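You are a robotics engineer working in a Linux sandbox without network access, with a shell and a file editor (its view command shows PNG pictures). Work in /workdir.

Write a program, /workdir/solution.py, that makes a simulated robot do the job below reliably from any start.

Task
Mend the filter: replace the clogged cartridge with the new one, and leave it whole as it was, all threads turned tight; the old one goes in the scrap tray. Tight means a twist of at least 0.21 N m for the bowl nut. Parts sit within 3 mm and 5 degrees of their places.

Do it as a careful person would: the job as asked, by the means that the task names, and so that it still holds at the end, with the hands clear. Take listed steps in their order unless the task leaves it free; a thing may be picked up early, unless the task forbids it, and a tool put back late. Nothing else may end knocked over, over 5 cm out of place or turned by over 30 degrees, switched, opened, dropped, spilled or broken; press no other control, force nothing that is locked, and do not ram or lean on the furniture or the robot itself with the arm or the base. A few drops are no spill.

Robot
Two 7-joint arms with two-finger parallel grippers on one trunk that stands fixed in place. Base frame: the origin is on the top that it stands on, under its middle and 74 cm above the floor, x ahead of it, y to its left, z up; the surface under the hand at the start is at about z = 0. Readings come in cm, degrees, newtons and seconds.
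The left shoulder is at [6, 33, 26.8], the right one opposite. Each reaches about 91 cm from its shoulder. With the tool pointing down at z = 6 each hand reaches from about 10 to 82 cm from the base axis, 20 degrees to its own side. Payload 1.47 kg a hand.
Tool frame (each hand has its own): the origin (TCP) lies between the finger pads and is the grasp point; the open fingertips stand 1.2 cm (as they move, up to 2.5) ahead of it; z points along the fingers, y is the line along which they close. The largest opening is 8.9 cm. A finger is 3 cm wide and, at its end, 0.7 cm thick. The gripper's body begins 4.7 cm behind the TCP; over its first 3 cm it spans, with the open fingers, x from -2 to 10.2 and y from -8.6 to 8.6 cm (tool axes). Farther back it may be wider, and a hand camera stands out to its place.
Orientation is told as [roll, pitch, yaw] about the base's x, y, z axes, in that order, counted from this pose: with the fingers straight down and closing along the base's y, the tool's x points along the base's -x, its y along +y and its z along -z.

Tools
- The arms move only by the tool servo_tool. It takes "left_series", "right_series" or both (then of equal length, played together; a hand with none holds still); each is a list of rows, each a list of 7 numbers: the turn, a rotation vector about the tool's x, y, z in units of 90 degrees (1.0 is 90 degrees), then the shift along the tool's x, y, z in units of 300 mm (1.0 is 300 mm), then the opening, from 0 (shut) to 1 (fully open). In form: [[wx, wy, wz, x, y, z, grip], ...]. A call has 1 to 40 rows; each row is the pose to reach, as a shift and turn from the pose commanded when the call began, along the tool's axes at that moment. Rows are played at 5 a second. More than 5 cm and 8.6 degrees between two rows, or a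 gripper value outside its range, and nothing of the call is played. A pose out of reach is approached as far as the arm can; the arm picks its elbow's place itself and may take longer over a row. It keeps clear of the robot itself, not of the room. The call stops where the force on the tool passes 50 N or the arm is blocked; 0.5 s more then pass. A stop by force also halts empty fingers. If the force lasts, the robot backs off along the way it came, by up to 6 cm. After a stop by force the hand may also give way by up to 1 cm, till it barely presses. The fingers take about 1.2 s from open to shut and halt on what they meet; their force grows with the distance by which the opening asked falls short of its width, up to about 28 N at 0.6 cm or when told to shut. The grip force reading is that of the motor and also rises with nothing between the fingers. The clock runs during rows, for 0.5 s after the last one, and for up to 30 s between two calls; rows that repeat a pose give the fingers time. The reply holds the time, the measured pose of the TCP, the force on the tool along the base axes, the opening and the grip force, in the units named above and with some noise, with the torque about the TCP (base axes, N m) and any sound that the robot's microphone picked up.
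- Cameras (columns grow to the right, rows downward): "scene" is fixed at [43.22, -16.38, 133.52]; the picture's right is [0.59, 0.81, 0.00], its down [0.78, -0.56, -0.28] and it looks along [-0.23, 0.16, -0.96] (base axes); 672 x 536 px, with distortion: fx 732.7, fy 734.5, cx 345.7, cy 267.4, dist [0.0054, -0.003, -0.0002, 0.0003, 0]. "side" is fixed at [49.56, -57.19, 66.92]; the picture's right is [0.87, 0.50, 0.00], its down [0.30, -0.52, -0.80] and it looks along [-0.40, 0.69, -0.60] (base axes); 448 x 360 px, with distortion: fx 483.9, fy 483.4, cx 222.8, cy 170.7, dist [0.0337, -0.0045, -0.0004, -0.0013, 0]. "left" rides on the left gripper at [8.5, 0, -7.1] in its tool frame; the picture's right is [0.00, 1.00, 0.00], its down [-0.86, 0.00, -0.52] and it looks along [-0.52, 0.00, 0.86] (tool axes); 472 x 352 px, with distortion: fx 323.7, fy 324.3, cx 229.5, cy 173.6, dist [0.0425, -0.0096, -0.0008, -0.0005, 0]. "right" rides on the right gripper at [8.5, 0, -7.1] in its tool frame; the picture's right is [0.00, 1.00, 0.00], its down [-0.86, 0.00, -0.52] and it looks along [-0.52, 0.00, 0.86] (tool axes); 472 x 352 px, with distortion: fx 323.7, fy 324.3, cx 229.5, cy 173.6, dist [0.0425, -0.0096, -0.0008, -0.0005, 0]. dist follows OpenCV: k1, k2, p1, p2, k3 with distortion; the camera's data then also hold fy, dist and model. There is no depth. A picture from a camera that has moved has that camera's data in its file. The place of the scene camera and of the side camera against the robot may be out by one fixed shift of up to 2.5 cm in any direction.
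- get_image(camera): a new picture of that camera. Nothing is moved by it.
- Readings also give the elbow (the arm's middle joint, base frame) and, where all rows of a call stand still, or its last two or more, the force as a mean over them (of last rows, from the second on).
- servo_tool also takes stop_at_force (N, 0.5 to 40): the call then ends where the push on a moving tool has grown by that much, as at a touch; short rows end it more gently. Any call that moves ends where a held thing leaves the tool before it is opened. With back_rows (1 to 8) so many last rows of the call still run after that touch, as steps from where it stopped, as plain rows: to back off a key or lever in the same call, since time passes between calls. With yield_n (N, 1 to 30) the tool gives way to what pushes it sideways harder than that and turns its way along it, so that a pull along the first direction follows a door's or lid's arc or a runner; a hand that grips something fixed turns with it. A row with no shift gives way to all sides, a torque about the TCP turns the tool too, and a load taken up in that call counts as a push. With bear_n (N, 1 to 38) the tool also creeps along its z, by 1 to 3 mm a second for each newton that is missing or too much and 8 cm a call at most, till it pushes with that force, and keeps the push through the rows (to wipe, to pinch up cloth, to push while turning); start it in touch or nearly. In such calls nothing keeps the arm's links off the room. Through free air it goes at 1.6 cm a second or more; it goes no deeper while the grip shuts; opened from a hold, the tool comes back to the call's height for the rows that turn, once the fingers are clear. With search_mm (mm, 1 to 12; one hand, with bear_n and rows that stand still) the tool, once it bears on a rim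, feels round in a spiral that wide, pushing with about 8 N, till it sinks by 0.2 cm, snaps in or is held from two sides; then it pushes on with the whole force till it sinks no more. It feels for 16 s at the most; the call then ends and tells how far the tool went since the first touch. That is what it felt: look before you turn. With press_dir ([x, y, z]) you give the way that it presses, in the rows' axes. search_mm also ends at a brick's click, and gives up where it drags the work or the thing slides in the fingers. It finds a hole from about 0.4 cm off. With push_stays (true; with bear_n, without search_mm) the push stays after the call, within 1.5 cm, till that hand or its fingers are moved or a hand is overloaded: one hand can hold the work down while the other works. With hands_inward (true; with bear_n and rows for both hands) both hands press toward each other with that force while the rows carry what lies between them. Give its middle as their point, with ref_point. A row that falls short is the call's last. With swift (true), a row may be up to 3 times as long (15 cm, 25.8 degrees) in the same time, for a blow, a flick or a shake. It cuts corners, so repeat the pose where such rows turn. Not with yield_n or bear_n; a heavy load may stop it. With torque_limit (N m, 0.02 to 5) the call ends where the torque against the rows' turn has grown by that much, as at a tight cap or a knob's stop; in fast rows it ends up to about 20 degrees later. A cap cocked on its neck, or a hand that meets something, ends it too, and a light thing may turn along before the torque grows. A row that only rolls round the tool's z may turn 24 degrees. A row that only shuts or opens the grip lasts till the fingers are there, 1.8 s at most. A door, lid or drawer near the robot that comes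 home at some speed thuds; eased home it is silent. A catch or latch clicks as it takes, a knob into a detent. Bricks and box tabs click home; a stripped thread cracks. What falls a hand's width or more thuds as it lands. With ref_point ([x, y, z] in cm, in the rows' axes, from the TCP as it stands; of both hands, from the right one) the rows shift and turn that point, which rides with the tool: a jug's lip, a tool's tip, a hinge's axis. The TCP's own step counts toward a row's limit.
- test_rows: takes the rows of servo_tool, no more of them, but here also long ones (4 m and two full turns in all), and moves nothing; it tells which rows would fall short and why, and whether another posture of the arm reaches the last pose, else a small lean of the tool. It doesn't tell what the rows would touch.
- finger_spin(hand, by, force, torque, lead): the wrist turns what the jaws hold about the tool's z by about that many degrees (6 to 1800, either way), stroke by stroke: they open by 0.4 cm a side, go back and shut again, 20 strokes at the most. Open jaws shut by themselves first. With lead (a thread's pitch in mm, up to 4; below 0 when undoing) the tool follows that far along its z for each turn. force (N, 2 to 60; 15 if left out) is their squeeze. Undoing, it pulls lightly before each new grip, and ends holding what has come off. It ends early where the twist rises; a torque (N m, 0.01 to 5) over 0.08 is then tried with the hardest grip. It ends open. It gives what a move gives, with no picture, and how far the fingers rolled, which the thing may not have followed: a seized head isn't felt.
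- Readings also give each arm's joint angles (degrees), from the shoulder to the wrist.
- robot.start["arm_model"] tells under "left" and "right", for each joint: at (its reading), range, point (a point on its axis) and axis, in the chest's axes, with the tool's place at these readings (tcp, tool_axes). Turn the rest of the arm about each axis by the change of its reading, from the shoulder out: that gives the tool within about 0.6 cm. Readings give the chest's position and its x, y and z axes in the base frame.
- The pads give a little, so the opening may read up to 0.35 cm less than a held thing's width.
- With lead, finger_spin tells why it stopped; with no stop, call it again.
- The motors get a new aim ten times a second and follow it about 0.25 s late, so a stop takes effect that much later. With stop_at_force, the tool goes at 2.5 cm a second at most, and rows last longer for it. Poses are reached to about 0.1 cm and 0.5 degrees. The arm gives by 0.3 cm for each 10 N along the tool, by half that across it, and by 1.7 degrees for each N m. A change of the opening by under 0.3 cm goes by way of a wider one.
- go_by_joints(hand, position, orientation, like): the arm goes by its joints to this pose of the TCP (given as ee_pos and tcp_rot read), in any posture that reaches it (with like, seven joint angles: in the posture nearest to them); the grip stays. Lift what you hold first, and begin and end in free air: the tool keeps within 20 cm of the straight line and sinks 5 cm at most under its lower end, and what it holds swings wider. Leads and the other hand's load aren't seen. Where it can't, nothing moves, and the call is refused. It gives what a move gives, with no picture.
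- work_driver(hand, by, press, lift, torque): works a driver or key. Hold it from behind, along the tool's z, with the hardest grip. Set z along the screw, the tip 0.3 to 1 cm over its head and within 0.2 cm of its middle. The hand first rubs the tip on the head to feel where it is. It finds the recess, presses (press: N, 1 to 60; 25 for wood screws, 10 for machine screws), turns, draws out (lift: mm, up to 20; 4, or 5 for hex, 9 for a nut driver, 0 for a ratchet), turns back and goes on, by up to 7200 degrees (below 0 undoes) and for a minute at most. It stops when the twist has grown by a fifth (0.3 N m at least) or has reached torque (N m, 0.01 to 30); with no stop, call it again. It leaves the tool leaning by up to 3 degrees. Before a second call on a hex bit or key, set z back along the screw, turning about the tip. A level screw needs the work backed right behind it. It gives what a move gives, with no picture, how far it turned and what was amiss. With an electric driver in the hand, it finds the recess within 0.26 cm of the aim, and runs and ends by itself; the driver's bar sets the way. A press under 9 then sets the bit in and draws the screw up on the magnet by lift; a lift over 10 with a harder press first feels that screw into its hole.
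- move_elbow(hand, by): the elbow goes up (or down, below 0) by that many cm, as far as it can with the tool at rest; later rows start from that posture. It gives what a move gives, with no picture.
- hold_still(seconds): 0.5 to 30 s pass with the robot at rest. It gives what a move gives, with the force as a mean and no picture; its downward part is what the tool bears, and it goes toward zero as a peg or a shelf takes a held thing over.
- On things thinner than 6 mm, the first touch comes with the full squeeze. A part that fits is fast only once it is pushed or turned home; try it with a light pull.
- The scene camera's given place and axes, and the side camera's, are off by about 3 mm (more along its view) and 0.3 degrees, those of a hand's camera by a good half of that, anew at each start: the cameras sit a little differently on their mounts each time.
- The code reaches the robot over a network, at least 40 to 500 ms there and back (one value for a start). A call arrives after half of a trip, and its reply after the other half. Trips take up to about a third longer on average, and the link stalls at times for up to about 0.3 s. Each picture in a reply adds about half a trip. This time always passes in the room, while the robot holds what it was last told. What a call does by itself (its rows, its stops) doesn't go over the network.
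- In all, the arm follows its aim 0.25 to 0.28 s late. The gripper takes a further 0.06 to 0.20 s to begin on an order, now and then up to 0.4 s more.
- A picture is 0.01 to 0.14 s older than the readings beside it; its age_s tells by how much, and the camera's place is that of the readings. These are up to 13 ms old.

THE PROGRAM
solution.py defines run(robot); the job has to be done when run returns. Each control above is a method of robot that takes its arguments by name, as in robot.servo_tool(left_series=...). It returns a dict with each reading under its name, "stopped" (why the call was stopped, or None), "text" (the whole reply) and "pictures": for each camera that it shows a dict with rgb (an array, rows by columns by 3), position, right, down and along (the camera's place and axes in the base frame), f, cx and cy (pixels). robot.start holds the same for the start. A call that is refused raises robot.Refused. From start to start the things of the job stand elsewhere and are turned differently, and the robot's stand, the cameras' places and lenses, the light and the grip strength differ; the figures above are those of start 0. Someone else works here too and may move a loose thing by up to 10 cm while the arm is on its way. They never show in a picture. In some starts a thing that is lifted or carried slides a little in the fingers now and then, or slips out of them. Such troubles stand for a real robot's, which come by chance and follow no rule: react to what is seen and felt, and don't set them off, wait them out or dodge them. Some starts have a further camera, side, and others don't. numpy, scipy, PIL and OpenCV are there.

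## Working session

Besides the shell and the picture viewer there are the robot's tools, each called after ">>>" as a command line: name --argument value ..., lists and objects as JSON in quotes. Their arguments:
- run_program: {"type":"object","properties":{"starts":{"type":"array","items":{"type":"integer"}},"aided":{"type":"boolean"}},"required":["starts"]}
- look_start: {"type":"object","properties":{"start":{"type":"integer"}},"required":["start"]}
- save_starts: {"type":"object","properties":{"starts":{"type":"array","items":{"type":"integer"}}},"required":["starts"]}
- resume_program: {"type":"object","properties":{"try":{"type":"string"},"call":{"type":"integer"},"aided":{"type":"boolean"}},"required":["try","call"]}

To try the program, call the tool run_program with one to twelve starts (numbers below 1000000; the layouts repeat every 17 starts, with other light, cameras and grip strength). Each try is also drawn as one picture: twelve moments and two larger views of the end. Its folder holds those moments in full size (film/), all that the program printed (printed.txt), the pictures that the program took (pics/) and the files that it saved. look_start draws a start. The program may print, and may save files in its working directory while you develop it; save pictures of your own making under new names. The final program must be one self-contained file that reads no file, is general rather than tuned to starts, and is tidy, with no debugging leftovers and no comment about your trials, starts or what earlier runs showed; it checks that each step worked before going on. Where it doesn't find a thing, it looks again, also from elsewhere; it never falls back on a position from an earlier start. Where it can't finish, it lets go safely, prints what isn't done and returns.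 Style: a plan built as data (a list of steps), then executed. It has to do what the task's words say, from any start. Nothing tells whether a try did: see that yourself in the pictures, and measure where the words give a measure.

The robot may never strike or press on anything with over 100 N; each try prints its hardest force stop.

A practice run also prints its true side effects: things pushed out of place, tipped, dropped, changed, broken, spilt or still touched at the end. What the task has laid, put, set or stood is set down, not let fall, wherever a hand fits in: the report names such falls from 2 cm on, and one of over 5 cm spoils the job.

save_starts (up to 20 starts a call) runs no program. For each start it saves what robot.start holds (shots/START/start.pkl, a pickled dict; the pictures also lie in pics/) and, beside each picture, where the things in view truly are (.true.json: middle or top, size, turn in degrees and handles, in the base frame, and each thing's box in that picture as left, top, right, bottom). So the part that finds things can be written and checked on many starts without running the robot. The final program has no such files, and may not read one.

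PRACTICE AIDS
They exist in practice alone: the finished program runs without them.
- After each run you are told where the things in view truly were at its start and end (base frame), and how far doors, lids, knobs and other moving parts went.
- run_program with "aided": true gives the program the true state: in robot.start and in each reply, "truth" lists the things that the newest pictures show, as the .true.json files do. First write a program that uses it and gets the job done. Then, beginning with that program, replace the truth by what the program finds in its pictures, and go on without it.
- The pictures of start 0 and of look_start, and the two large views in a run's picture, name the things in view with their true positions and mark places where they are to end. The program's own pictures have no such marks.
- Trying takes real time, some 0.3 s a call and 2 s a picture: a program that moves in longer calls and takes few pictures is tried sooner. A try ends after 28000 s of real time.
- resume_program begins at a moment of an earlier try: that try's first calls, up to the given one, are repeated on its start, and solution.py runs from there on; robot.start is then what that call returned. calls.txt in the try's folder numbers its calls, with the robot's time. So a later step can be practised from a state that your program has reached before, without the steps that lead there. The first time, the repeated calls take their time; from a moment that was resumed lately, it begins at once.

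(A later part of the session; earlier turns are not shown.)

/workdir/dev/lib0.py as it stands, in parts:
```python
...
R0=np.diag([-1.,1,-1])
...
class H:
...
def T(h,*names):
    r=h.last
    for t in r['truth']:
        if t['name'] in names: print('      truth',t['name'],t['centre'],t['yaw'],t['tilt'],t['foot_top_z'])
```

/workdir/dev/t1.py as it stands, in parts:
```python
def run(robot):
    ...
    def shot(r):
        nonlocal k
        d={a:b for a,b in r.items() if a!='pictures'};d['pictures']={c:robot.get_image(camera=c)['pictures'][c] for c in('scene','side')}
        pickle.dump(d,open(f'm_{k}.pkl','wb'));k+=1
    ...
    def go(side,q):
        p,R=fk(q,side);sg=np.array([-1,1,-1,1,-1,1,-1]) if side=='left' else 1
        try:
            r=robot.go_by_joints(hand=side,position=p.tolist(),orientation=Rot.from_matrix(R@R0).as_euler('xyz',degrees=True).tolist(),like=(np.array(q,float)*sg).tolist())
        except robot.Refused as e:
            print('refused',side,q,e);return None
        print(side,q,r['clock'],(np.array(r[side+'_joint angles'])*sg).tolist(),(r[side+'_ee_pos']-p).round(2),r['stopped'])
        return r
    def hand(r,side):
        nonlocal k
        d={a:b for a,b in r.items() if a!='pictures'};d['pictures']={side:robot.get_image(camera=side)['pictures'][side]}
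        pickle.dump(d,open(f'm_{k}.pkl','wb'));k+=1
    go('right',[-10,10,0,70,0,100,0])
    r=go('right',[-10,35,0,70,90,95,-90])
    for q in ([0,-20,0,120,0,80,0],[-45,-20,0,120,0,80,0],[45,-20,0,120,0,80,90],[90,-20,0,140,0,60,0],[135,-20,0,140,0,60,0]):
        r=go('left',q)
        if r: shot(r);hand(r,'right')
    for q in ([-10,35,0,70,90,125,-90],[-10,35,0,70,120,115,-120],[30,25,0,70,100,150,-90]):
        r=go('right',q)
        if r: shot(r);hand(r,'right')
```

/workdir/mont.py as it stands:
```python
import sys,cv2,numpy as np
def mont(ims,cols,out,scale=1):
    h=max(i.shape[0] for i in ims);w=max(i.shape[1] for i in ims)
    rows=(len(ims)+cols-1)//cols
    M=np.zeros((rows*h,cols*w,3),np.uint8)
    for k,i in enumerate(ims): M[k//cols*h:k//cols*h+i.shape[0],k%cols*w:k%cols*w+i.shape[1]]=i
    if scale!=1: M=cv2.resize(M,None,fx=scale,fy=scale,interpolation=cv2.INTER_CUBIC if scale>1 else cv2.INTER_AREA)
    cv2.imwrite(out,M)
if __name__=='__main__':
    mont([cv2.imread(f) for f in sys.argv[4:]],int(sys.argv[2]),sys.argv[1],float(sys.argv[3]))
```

>>> run_program --starts '[13,2]' --aided true

```text
start 13: the program ran to its end; ended at 29 s after 34 calls; force stops 0; side effects: none; picture: runs/008_start13/film.png
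truly, at the start (base frame, cm): new cartridge middle [30.0, 24.1, 2.8], turned 134.0 degrees; filter bowl middle [16.0, 10.0, 7.2], turned 90.0 degrees; bowl nut middle [16.0, 10.0, 11.2], turned 90.0 degrees; clogged cartridge middle [16.0, 10.0, 6.8], turned 90.0 degrees; scrap top [15.0, -12.0, 0.4], turned 90.0 degrees
truly, at the end (base frame, cm): new cartridge middle [30.0, 24.1, 2.8], turned 134.0 degrees; filter bowl middle [16.0, 10.0, 7.2], turned 90.0 degrees; bowl nut middle [16.0, 10.0, 11.2], turned 90.0 degrees; clogged cartridge middle [16.0, 10.0, 6.8], turned 90.0 degrees; scrap top [15.0, -12.0, 0.4], turned 90.0 degrees
right [-10, 10, 0, 70, 0, 100, 0] 3.5 [-5.3, 10.0, -5.8, 70.0, 1.1, 100.1, -0.5] [-0.04  0.    0.04] None
right [-10, 35, 0, 70, 90, 95, -90] 6.1 [-10.9, 35.2, 1.6, 69.7, 89.2, 94.5, -89.8] [0.04 0.02 0.  ] None
left [0, -20, 0, 120, 0, 80, 0] 9.6 [0.3, -20.0, -0.2, 120.1, -0.1, 79.9, -0.0] [ 0.    0.07 -0.05] None
left [-45, -20, 0, 120, 0, 80, 0] 12.2 [-43.2, -19.9, -1.6, 119.9, -0.5, 80.1, 0.4] [-0.03 -0.09  0.04] None
left [45, -20, 0, 120, 0, 80, 90] 15.6 [44.3, -20.0, 0.7, 120.0, 0.1, 80.0, 89.9] [-0.1   0.03  0.07] None
left [90, -20, 0, 140, 0, 60, 0] 19.1 [86.9, -19.9, 3.0, 139.9, 1.0, 60.2, -0.9] [-0.   -0.01  0.  ] None
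left [135, -20, 0, 140, 0, 60, 0] 21.8 [130.8, -19.9, 4.0, 139.9, 1.4, 60.1, -1.0] [-0.03 -0.03  0.01] None
right [-10, 35, 0, 70, 90, 125, -90] 24.0 [-11.5, 34.8, 2.4, 70.2, 88.8, 123.9, -89.8] [ 0.05 -0.01  0.04] None
right [-10, 35, 0, 70, 120, 115, -120] 26.2 [-9.5, 35.4, -0.7, 69.5, 120.3, 115.3, -120.0] [ 0.08  0.01 -0.09] None
right [30, 25, 0, 70, 100, 150, -90] 28.6 [28.0, 24.9, 3.1, 70.2, 98.7, 149.1, -89.9] [-0.06  0.05  0.01] None

start 2: the program ran to its end; ended at 34 s after 34 calls; force stops 0; side effects: none; picture: runs/008_start2/film.png
truly, at the start (base frame, cm): new cartridge middle [22.2, 27.6, 2.8], turned 173.0 degrees; filter bowl middle [16.0, 15.0, 7.2], turned 90.0 degrees; bowl nut middle [16.0, 15.0, 11.2], turned 90.0 degrees; clogged cartridge middle [16.0, 15.0, 6.8], turned 90.0 degrees; scrap top [15.0, -7.0, 0.4], turned 90.0 degrees
truly, at the end (base frame, cm): new cartridge middle [22.2, 27.6, 2.8], turned 173.0 degrees; filter bowl middle [16.0, 15.0, 7.2], turned 90.0 degrees; bowl nut middle [16.0, 15.0, 11.2], turned 90.0 degrees; clogged cartridge middle [16.0, 15.0, 6.8], turned 90.0 degrees; scrap top [15.0, -7.0, 0.4], turned 90.0 degrees; torch middle [-28.0, 72.5, 2.2], turned 145.0 degrees; vacuum filter leaflet middle [-23.0, 19.3, 13.3], turned 85.0 degrees
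right [-10, 10, 0, 70, 0, 100, 0] 3.6 [-6.1, 9.8, -4.9, 70.4, 1.0, 99.6, -0.4] [ 0.01 -0.08 -0.03] None
right [-10, 35, 0, 70, 90, 95, -90] 6.3 [-11.0, 35.0, 1.7, 70.0, 89.1, 94.4, -89.9] [-0.01 -0.02  0.  ] None
left [0, -20, 0, 120, 0, 80, 0] 10.1 [0.7, -19.9, -0.7, 120.1, -0.1, 80.0, 0.2] [-0.01  0.01 -0.07] None
left [-45, -20, 0, 120, 0, 80, 0] 13.0 [-43.3, -20.0, -1.5, 119.9, -0.5, 80.1, 0.6] [-0.04 -0.04  0.04] None
left [45, -20, 0, 120, 0, 80, 90] 16.9 [44.5, -20.0, 0.5, 119.9, 0.1, 80.1, 89.9] [-0.06  0.02  0.07] None
left [90, -20, 0, 140, 0, 60, 0] 21.4 [87.0, -20.0, 2.8, 139.7, 1.1, 60.4, -0.7] [-0.01 -0.03  0.12] None
left [135, -20, 0, 140, 0, 60, 0] 25.1 [130.9, -19.9, 3.7, 139.9, 1.6, 60.1, -1.4] [ 0.02  0.05 -0.03] None
right [-10, 35, 0, 70, 90, 125, -90] 27.7 [-11.6, 34.8, 2.5, 70.2, 88.6, 124.0, -90.2] [-0.02 -0.   -0.03] None
right [-10, 35, 0, 70, 120, 115, -120] 30.3 [-9.9, 35.1, -0.2, 69.8, 120.0, 115.1, -119.7] [-0.02 -0.03  0.02] None
right [30, 25, 0, 70, 100, 150, -90] 33.0 [27.8, 25.2, 3.4, 69.9, 98.6, 149.2, -90.0] [ 0.   -0.01 -0.04] None
```

```bash
cd /workdir; cat > dev/ovl.py <<'E'
import pickle,sys,cv2,numpy as np
from scipy.spatial.transform import Rotation as Rot
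sys.path.insert(0,'/workdir')
from mont import mont
P=np.array([[0,0,0],[0,0,0],[0,0,29.3],[5.25,0,29.3],[-2.5,0,63.55],[-2.5,0,63.55],[-10.1,0,73.25]])
def frames(q,side):
    q=np.array(q)*(np.array([-1,1,-1,1,-1,1,-1]) if side=='left' else 1)
    R=np.eye(3);t=np.array([6,33 if side=='left' else -33,26.8]);out=[(R,t)]
    for j in range(7):
        Rj=Rot.from_euler('zy'[j%2],q[j],degrees=True).as_matrix()
        t=t+R@(P[j]-Rj@P[j]);R=R@Rj;out.append((R,t))
    out.append((R@np.diag([-1.,-1,1]),t+R@[-10.1,0,88.25]))
    return out
exec(open('/workdir/dev/caps.py').read())
def draw(d,cam,S=2):
    p=d['pictures'][cam];im=cv2.resize(p['rgb'][:,:,::-1],None,fx=S,fy=S,interpolation=cv2.INTER_CUBIC)
    M=np.array([p['right'],p['down'],p['along']])
    rng=np.random.default_rng(0);U=rng.normal(size=(400,3));U/=np.linalg.norm(U,axis=1)[:,None]
    def cap(a,b,r,col):
        X=(np.vstack([a+r*U,b+r*U])-p['position'])@M.T
        if X[:,2].min()<3: return
        uv=((X[:,:2]/X[:,2:]*p['f']+[p['cx'],p['cy']])*S).astype(np.int32)
        cv2.polylines(im,[cv2.convexHull(uv)],True,col,1)
    cols=[(0,0,255),(0,160,0),(255,0,0),(0,140,255),(255,0,255),(200,160,0),(0,0,255),(0,0,0),(0,200,0)]
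    for side in('left','right'):
        if side==cam: continue
        F=frames(d[side+'_joint angles'],side)
        for l,a,b,r in CAPS:
            R,t=F[l];cap(t+R@a,t+R@b,r,cols[l])
    for a,b,r in MAST: cap(np.array(a),np.array(b),r,(0,255,255))
    return im
if __name__=='__main__':
    ims=[]
    for a in sys.argv[1:]:
        f,c,S=a.split(':');ims.append(draw(pickle.load(open(f,'rb')),c,float(S)))
    mont(ims,2,'/workdir/v/a.png')
E
cat > dev/caps.py <<'E'
CAPS=[(0,(0,0,-26.8),(0,0,-11),4.7),(1,(0,0,-11),(0,0,0),4.7),(2,(0,0,0),(0,7,0),4.7),(2,(0,7,0),(0,7,10),4.5),(2,(0,0,12),(0,0,24),4.5),
(3,(5.25,0,29.3),(5.25,-6,29.3),4.3),(4,(-2.5,0,44),(-2.5,0,52),4),(6,(-2.5,0,63.55),(-10.1,0,63.55),4),(6,(-10.1,0,63.55),(-10.1,0,73),4),
(8,(0,-2,-12),(0,2,-12),3.5),(8,(8.5,0,-7.1),(8.5,0,-7.1),2),(8,(0,5,0),(0,5,-3),1.5),(8,(0,-5,0),(0,-5,-3),1.5)]
MAST=[((0,0,0),(0,0,80),2)]
E
R=runs/008_start13; python3 dev/ovl.py $R/m_1.pkl:right:2 $R/m_5.pkl:right:2 $R/m_7.pkl:right:2 $R/m_11.pkl:right:2 $R/m_13.pkl:right:2 $R/m_15.pkl:right:2
```

```text
(no output)
```

View /workdir/v/a.png

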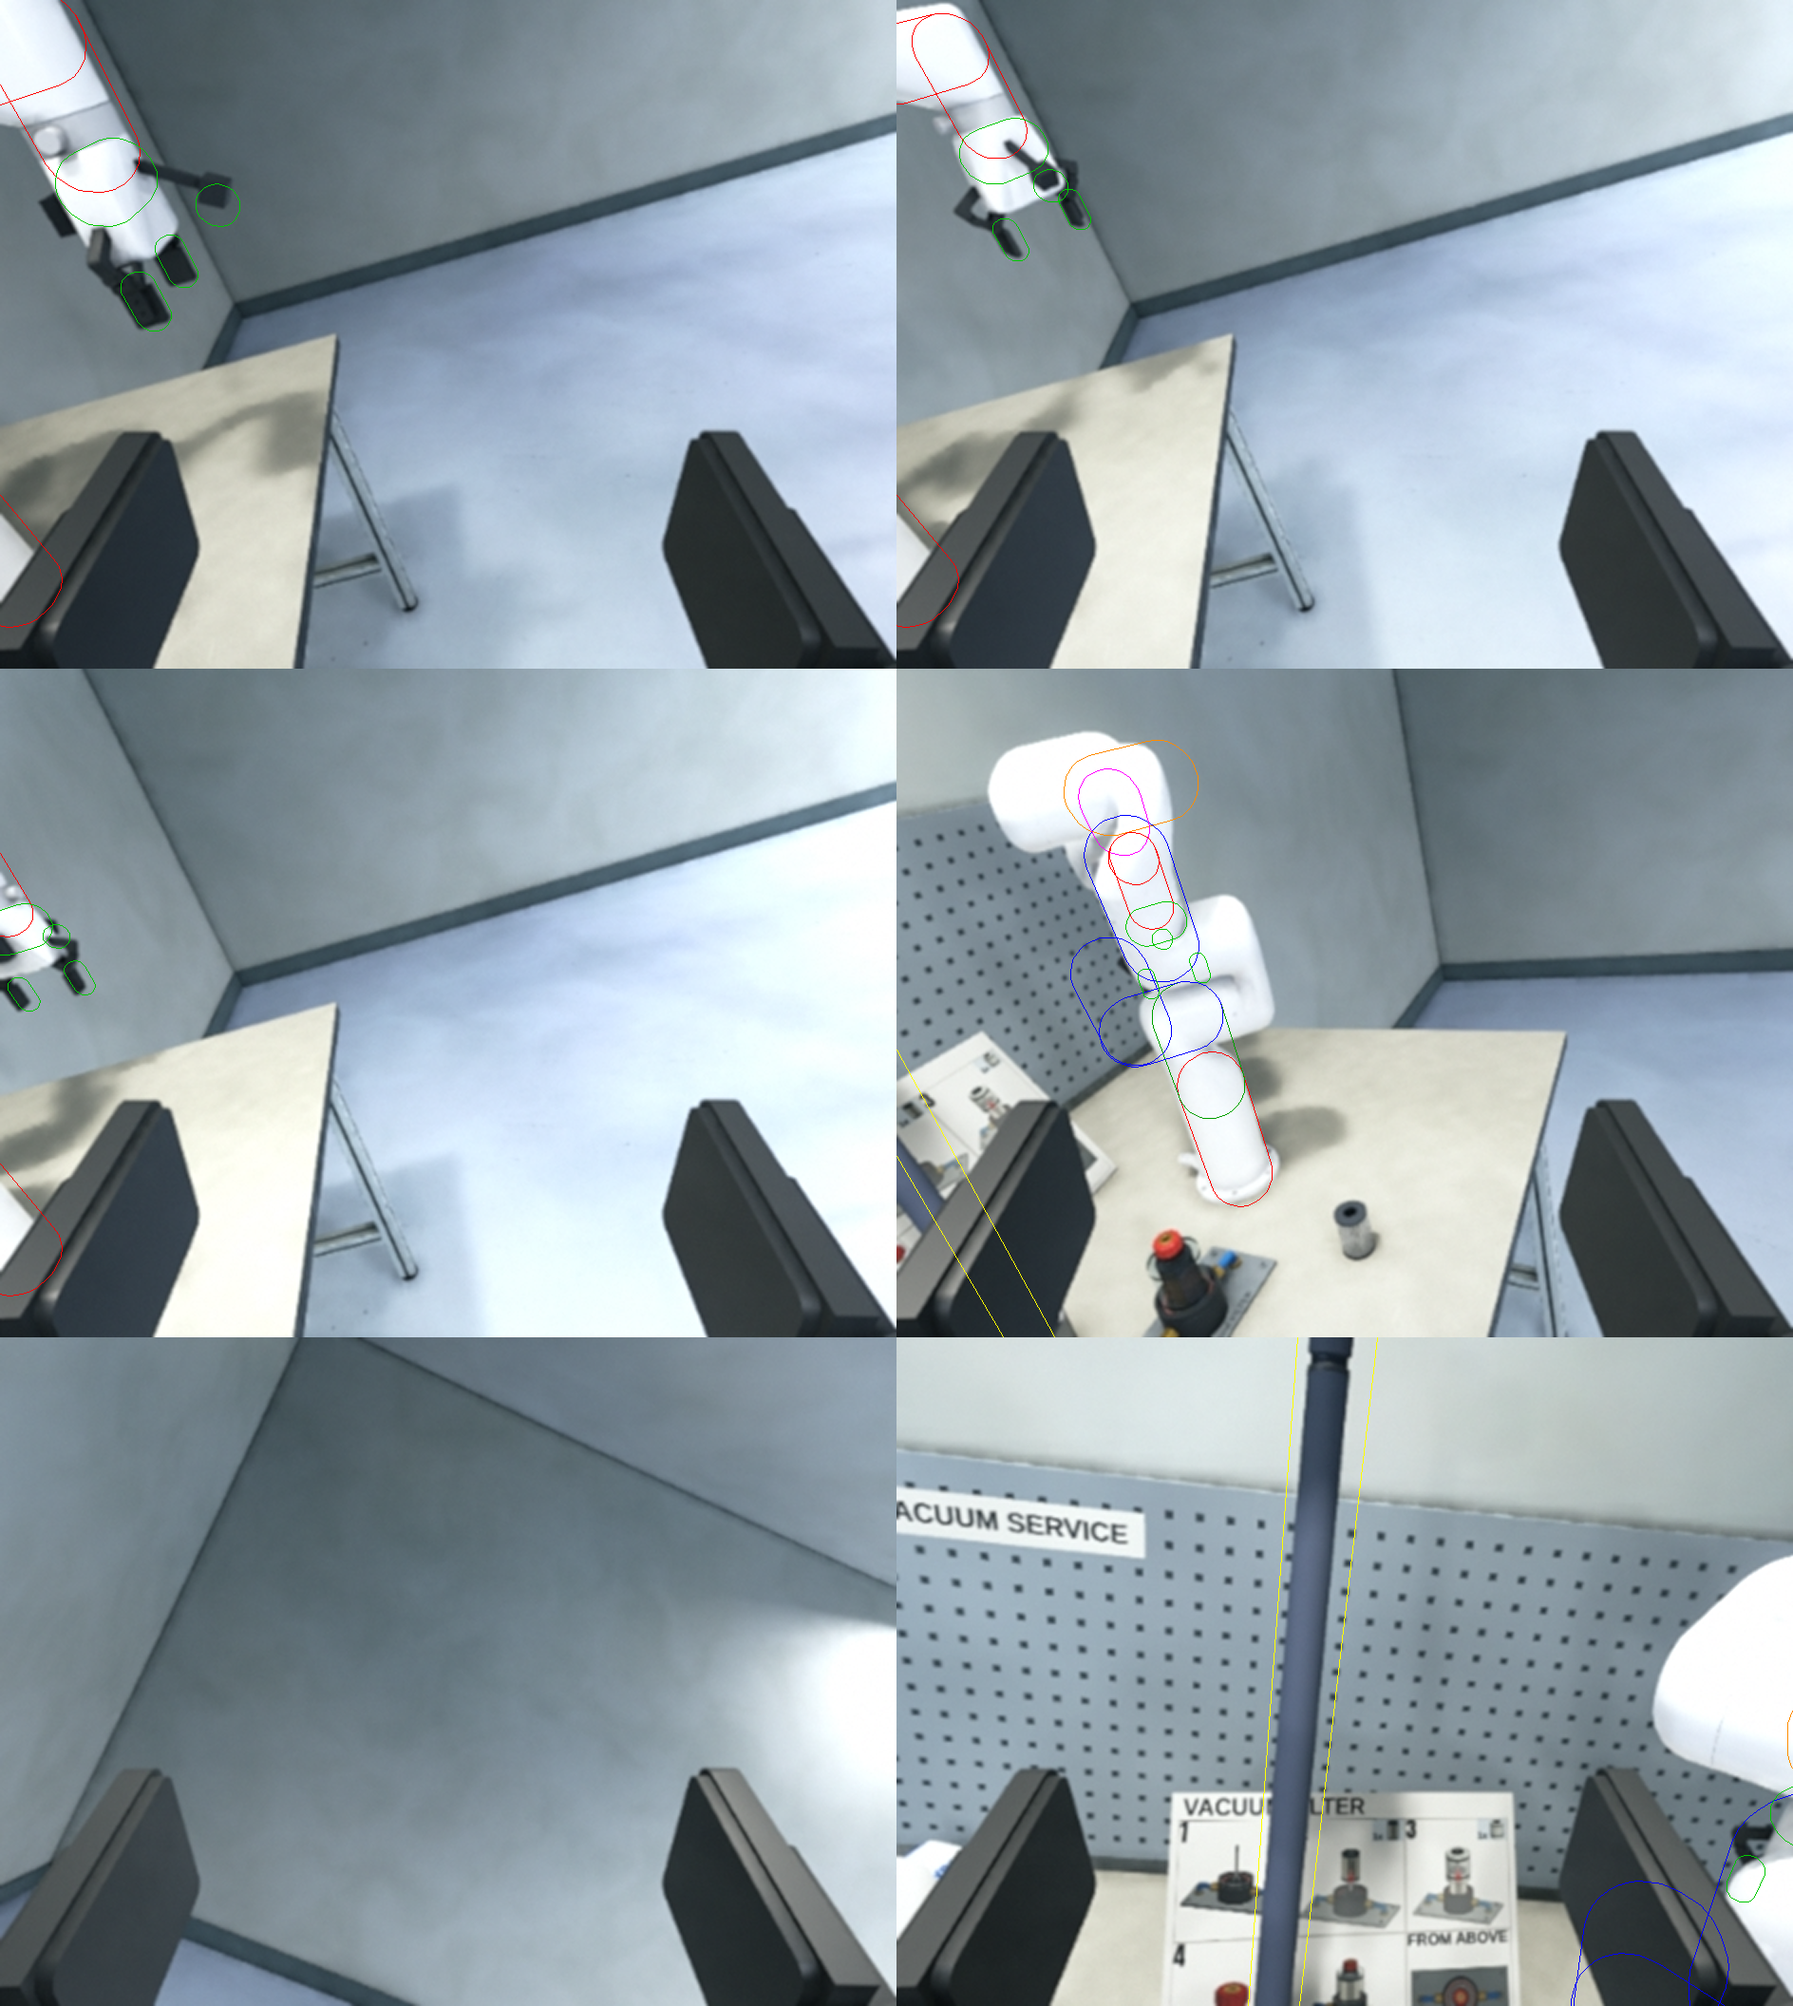

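```bash
cd /workdir; cat > dev/caps.py <<'E'
CAPS=[(0,(0,0,-26.8),(0,0,-11),4.7),(1,(0,0,-11),(0,0,0),4.7),(2,(0,2,0),(0,-7.5,0),4.7),(2,(0,-7.5,0),(0,-7.5,11),4.3),(2,(0,-7.5,11),(0,0,11),4.5),(2,(0,0,11),(0,0,22),4.5),
(3,(5.25,-0.5,29.3),(5.25,7,29.3),4.5),(4,(5.25,7,29.3),(-2.5,7,38),4),(4,(-2.5,7,38),(-2.5,0,40),4),(4,(-2.5,0,40),(-2.5,0,54),4),(6,(-2.5,0,63.55),(-10.1,0,63.55),4),(6,(-10.1,0,61.55),(-10.1,0,73),4.2),
(8,(0,-2,-12),(0,2,-12),3.5),(8,(9,0,-8.1),(9,0,-8.1),2),(8,(0,5,0),(0,5,-3),1.5),(8,(0,-5,0),(0,-5,-3),1.5),(8,(-6,0,-11),(-6,0,-11),2.5)]
MAST=[((0,0,0),(0,0,80),1.3),((0,0,2),(0,0,2),5)]
E
R=runs/008_start13; python3 dev/ovl.py shots/8/start.pkl:side:2.2 shots/4/start.pkl:scene:1.5 shots/2/start.pkl:scene:1.5 shots/12/start.pkl:side:2.2
```

```text
(no output)
```

View /workdir/v/a.png

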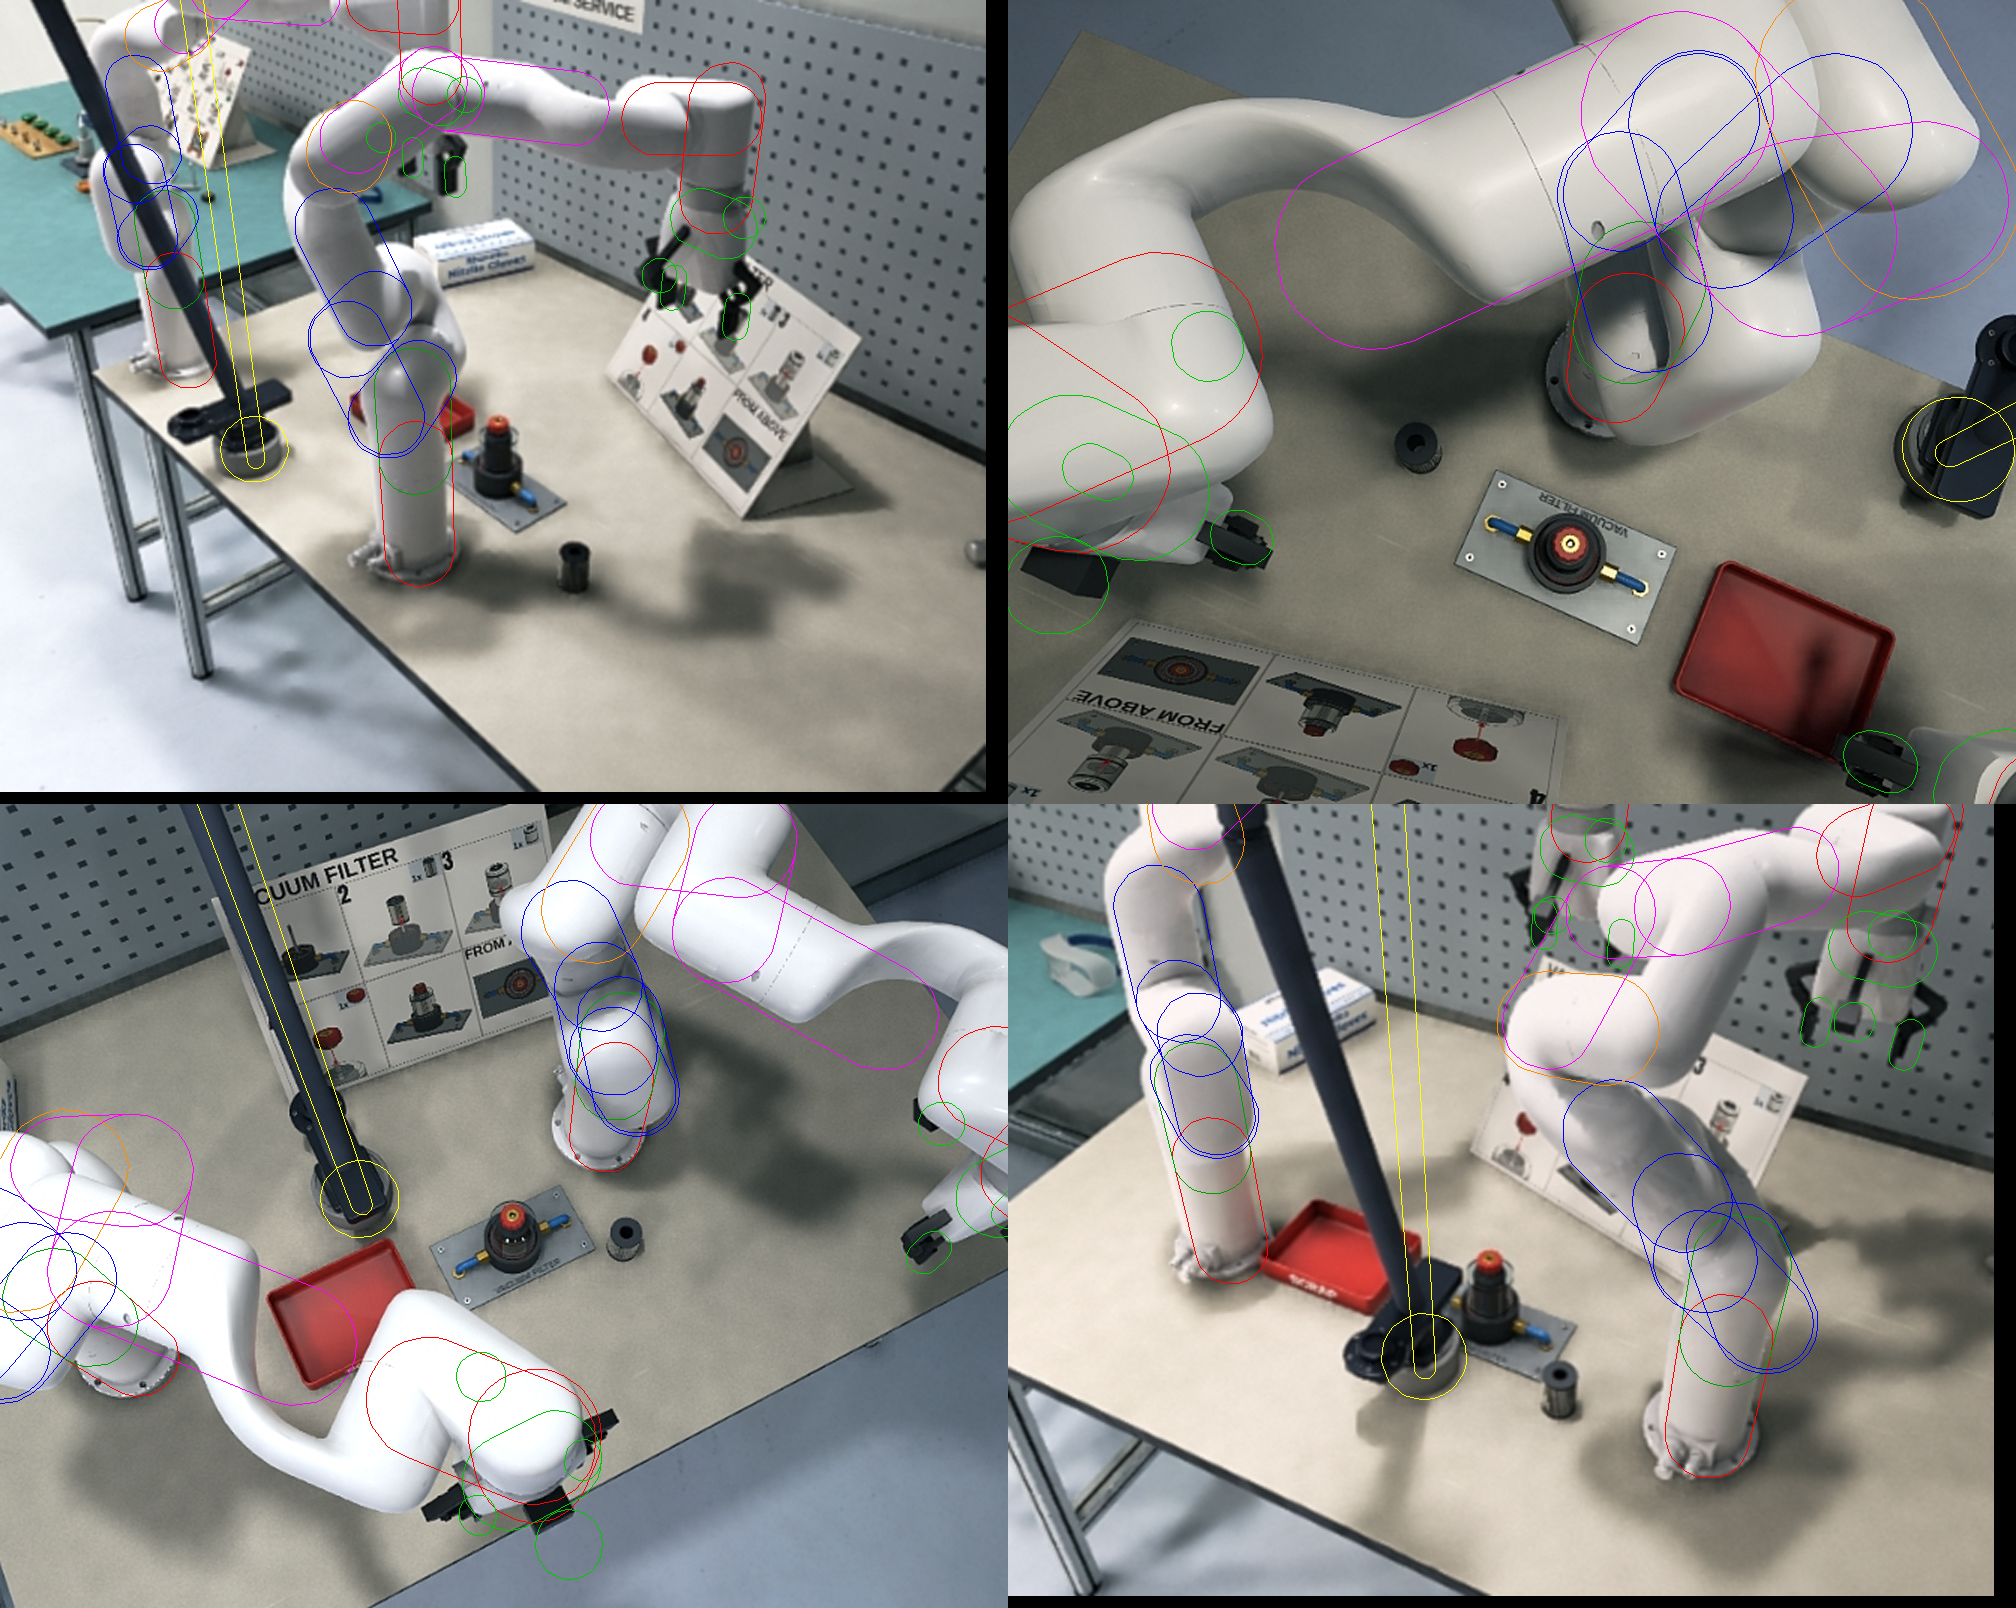

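```bash
cd /workdir; python3 - <<'E'
s=open('dev/t1.py').read()
s=s[:s.index("    go('right',[-10,10")]+'''
    go('left',[60,0,0,110,0,70,0])
    for q in ([45,40,0,50,0,50,0],[65,85,0,5,0,0,0],[65,85,0,5,0,0,90],[65,90,-90,0,0,0,0]):
        r=go('right',q)
        if r: shot(r)
    go('right',[-10,10,0,70,0,100,0])
    h=H(robot,'left')
    for pos,look in (((-2,45,50),(-8,0,60)),((0,35,33),(-3,0,12))):
        a=np.array(look)-pos;a=a/np.linalg.norm(a);rt=np.cross(a,[0,0,1]);rt/=np.linalg.norm(rt);dn=np.cross(a,rt)
        C=np.array([[0,1,0],[-.856,0,-.517],[-.517,0,.856]])
        R=np.array([rt,dn,a]).T@C
        for p in (np.array(pos)+[16,-4,0],np.array(pos)+[25,0,0]):
          try:
            r=robot.go_by_joints(hand='left',position=(p-R@[8.5,0,-7.1]).tolist(),orientation=Rot.from_matrix(R@R0).as_euler('xyz',degrees=True).tolist());hand(r,'left');break
          except robot.Refused as e: print(e)
'''
open('dev/t1.py','w').write(s)
E
cat dev/lib0.py dev/t1.py > solution.py
```

```text
(no output)
```

>>> run_program --starts '[2]' --aided true

```text
start 2: the program ran to its end; ended at 22 s after 15 calls; force stops 0; side effects: none; picture: runs/009_start2/film.png
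truly, at the start (base frame, cm): new cartridge middle [22.2, 27.6, 2.8], turned 173.0 degrees; filter bowl middle [16.0, 15.0, 7.2], turned 90.0 degrees; bowl nut middle [16.0, 15.0, 11.2], turned 90.0 degrees; clogged cartridge middle [16.0, 15.0, 6.8], turned 90.0 degrees; scrap top [15.0, -7.0, 0.4], turned 90.0 degrees
truly, at the end (base frame, cm): new cartridge middle [22.2, 27.6, 2.8], turned 173.0 degrees; filter bowl middle [16.0, 15.0, 7.2], turned 90.0 degrees; bowl nut middle [16.0, 15.0, 11.2], turned 90.0 degrees; clogged cartridge middle [16.0, 15.0, 6.8], turned 90.0 degrees; scrap top [15.0, -7.0, 0.4], turned 90.0 degrees; scrap tray middle [15.0, -7.0, 1.8], turned 90.0 degrees
left [60, 0, 0, 110, 0, 70, 0] 3.7 [72.0, 0.1, -11.9, 109.9, -0.2, 70.2, 0.3] [-0.07  0.    0.  ] None
right [45, 40, 0, 50, 0, 50, 0] 7.4 [44.9, 40.0, 0.3, 50.1, -0.2, 49.9, 0.0] [-0.01 -0.    0.01] None
refused right [65, 85, 0, 5, 0, 0, 0] it found no way there; nothing moved
refused right [65, 85, 0, 5, 0, 0, 90] it found no way there; nothing moved
right [65, 90, -90, 0, 0, 0, 0] 12.2 [65.0, 90.0, -88.2, -0.1, -1.3, 0.4, -0.6] [ 0.04 -0.03  0.08] None
right [-10, 10, 0, 70, 0, 100, 0] 17.8 [-10.3, 10.1, 0.5, 69.9, -0.2, 99.9, 0.2] [ 0.07  0.01 -0.  ] None
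it found no way there; nothing moved
it found no way there; nothing moved
it found no way there; nothing moved
```

```bash
cd /workdir; sed -i 's/R,t=F\[l\];cap(t+R@a,t+R@b,r,cols\[l\])/R,t=F[l];m=np.array([1,-1 if side=="left" else 1,1]);cap(t+R@(m*a),t+R@(m*b),r,cols[l])/' dev/ovl.py
cat > dev/caps.py <<'E'
CAPS=[(0,(0,0,-26.8),(0,0,-11),4.7),(1,(0,0,-11),(0,0,0),4.7),(2,(0,-1,0),(0,8,0),4.9),(2,(0,9,0),(0,9,11),4.2),(2,(0,8,11),(0,0,11),4.7),(2,(0,0,10),(0,0,20),4.6),(3,(0,0,20),(3,-1,27),4.4),
(3,(5.25,0.5,29.3),(5.25,-7.5,29.3),4.5),(4,(5.25,-8,29.3),(-2.5,-8,37),4),(4,(-2.5,-8,37),(-2.5,0,37),4.2),(4,(-2.5,0,36),(-2.5,0,47),4.2),(5,(-2.5,-2,48),(-2.5,-8,57),3),(5,(-2.5,-8,57),(-2.5,-8,63.55),3.2),(6,(-2.5,-8,63.55),(-2.5,1,63.55),3.4),(6,(-2.5,1,63.55),(-10.1,0,63.55),3.6),(6,(-10.1,0,63),(-10.1,0,73),4.0),
(8,(0,-1.5,-12),(0,1.5,-12),3.6),(8,(0,-2.5,-7),(0,2.5,-7),2.5),(8,(9,0,-8.1),(9,0,-8.1),1.8),(8,(0,5,0),(0,5,-3),1.5),(8,(0,-5,0),(0,-5,-3),1.5),(8,(0,-7.3,-5.5),(0,7.3,-5.5),1.5),(8,(-4.5,0,-10),(-4.5,0,-10),2.5)]
MAST=[((-1,0,10),(-16,0,80),1.7),((0,0,2),(0,0,2),5),((-9,0,9.5),(4,0,9.5),2.8)]
E
R=runs/009_start2; ls $R/*.pkl; python3 dev/ovl.py $R/m_0.pkl:scene:1.5 $R/m_1.pkl:scene:1.5 shots/8/start.pkl:side:2.2 shots/16/start.pkl:side:2.2
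```

```text
runs/009_start2/m_0.pkl
runs/009_start2/m_1.pkl
runs/009_start2/m_2.pkl
```

View /workdir/v/a.png

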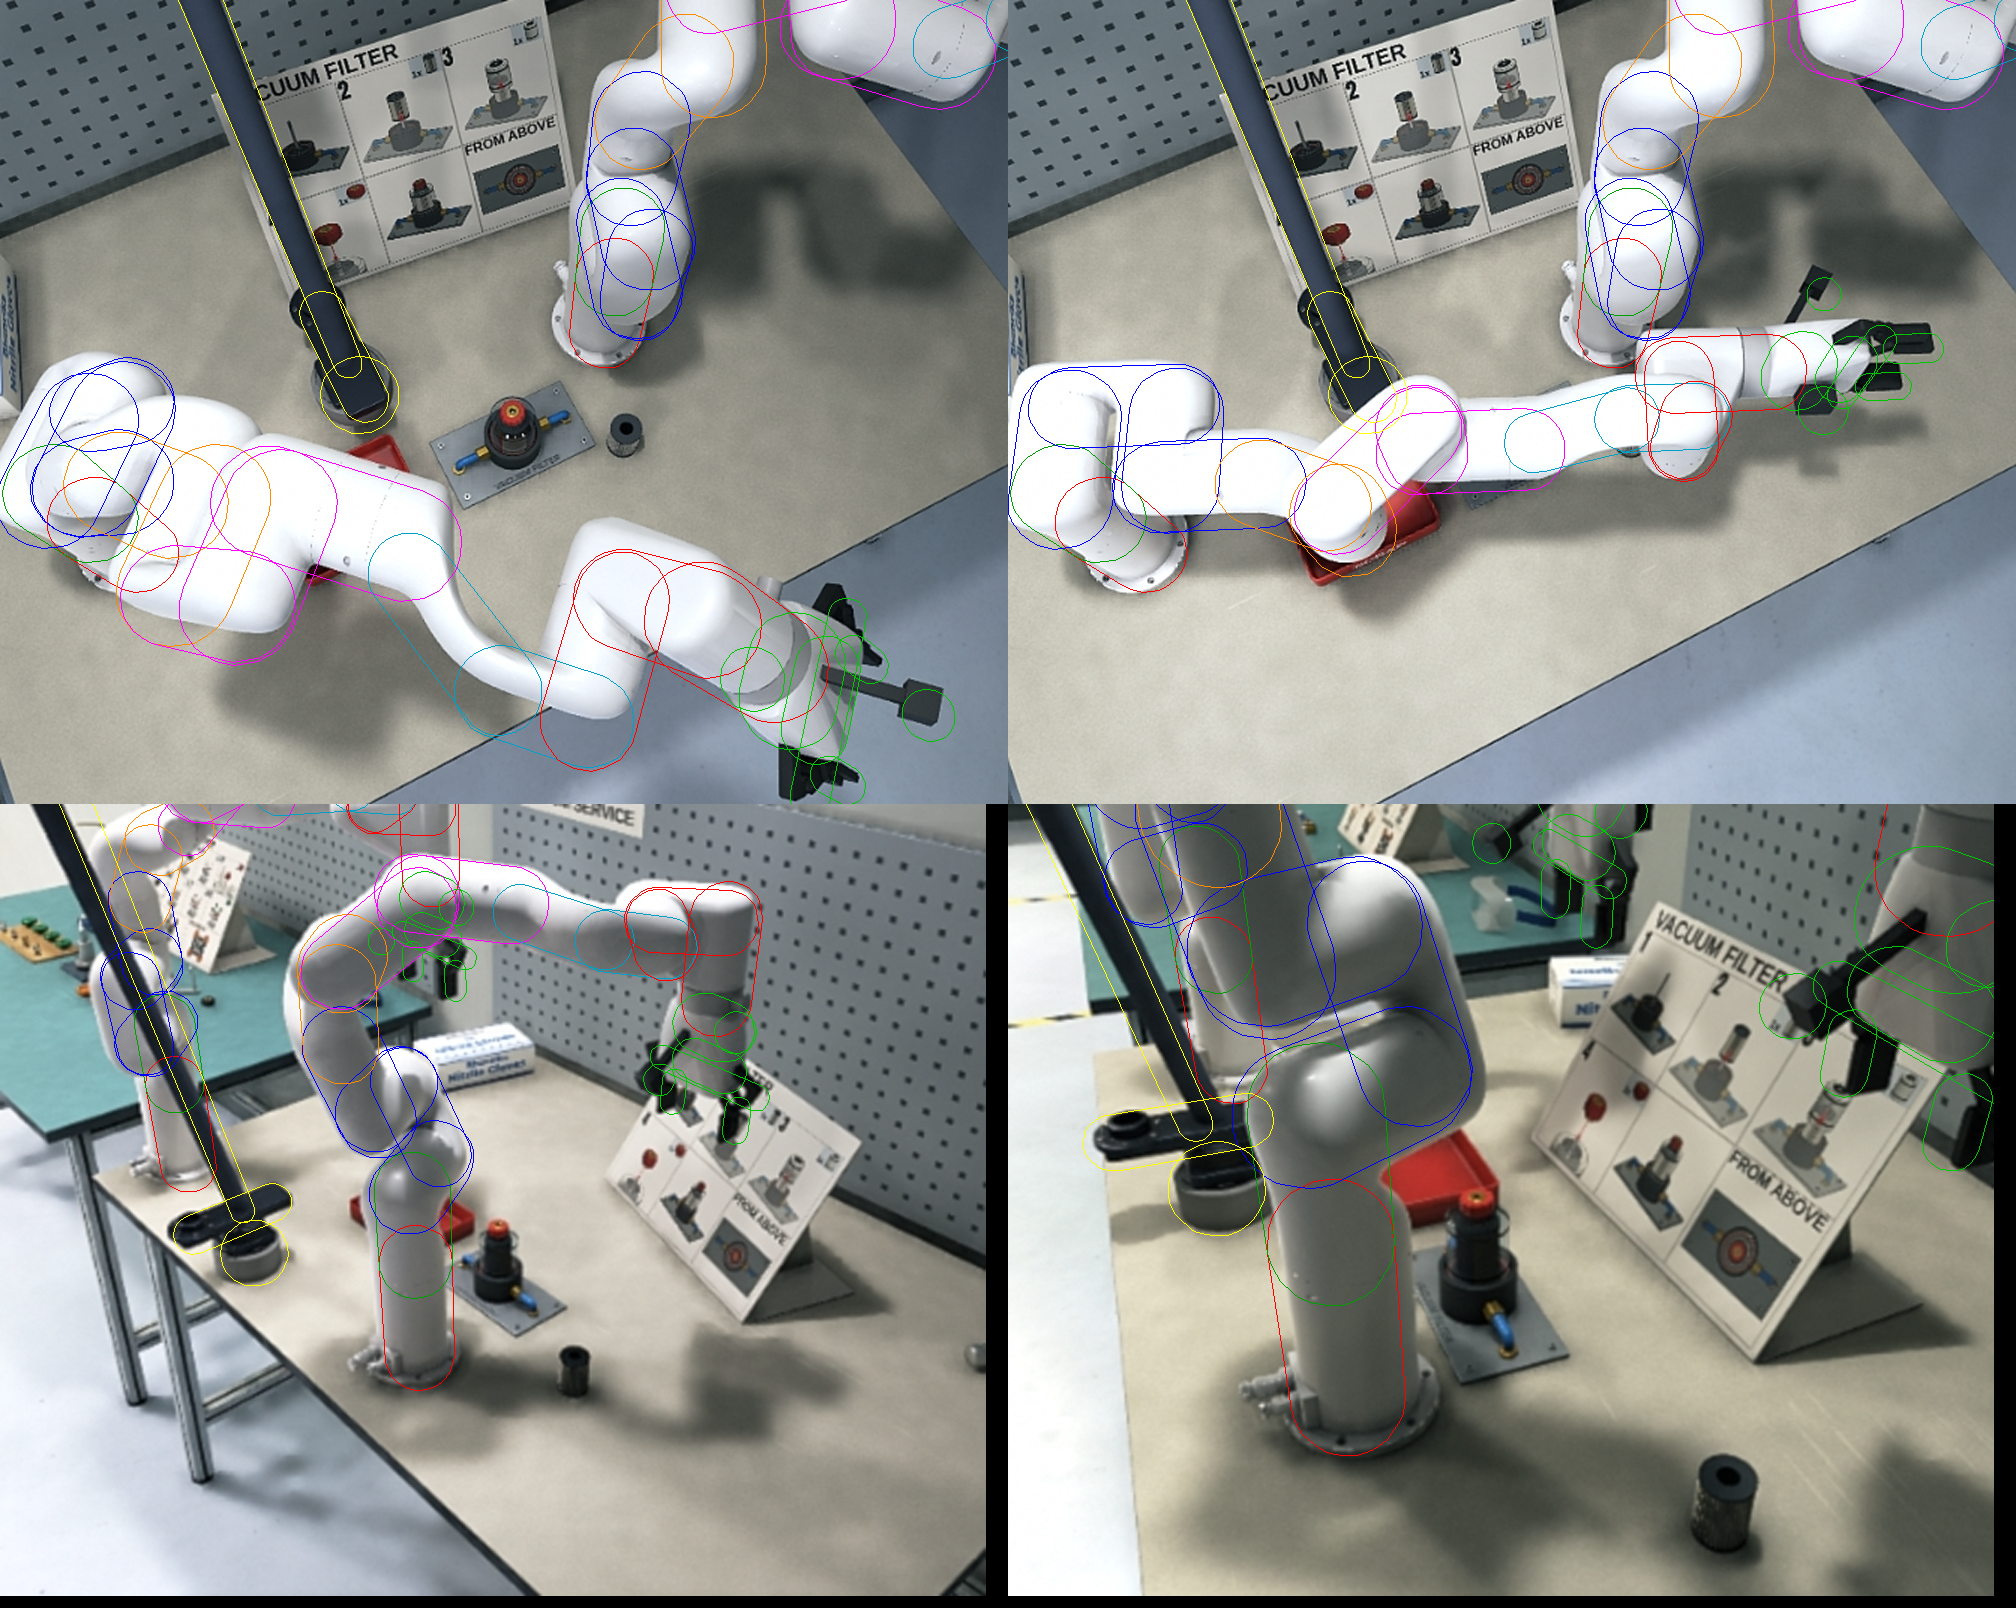

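```bash
cd /workdir; cat > dev/rect.py <<'E'
import pickle,json,cv2,numpy as np,sys
sys.path.insert(0,'/workdir')
from mont import mont
ims=[]
for i,c in ((9,'scene'),(13,'side'),(3,'scene'),(1,'side'),(7,'scene'),(12,'scene')):
    s=pickle.load(open(f'shots/{i}/start.pkl','rb'));p=s['pictures'][c]
    th={t['name']:t for t in json.load(open(f'shots/{i}/pics/000_scene.true.json'))['things']}
    o=np.array(th['bowl nut']['centre'][:2]);a=np.radians(th['bowl nut']['yaw'])
    S=3.2
    x,y=np.meshgrid(np.arange(-100,100,1/S),np.arange(80,-50,-1/S))
    X=np.stack([o[0]+np.cos(a)*x-np.sin(a)*y,o[1]+np.sin(a)*x+np.cos(a)*y,0*x],-1)-p['position']
    C=X@np.array([p['right'],p['down'],p['along']]).T
    im=cv2.remap(p['rgb'][:,:,::-1],(C[...,0]/C[...,2]*p['f']+p['cx']).astype('f4'),(C[...,1]/C[...,2]*p['fy']+p['cy']).astype('f4'),1).copy()
    for v in range(-100,100,20): cv2.line(im,(int((v+100)*S),0),(int((v+100)*S),999),(0,255,0) if v else (0,0,255))
    for v in range(-40,80,20): cv2.line(im,(0,int((80-v)*S)),(999,int((80-v)*S)),(0,255,0) if v else (0,0,255))
    ims.append(im)
mont(ims,3,'v/a.png')
E
python3 dev/rect.py
```

```text
(no output)
```

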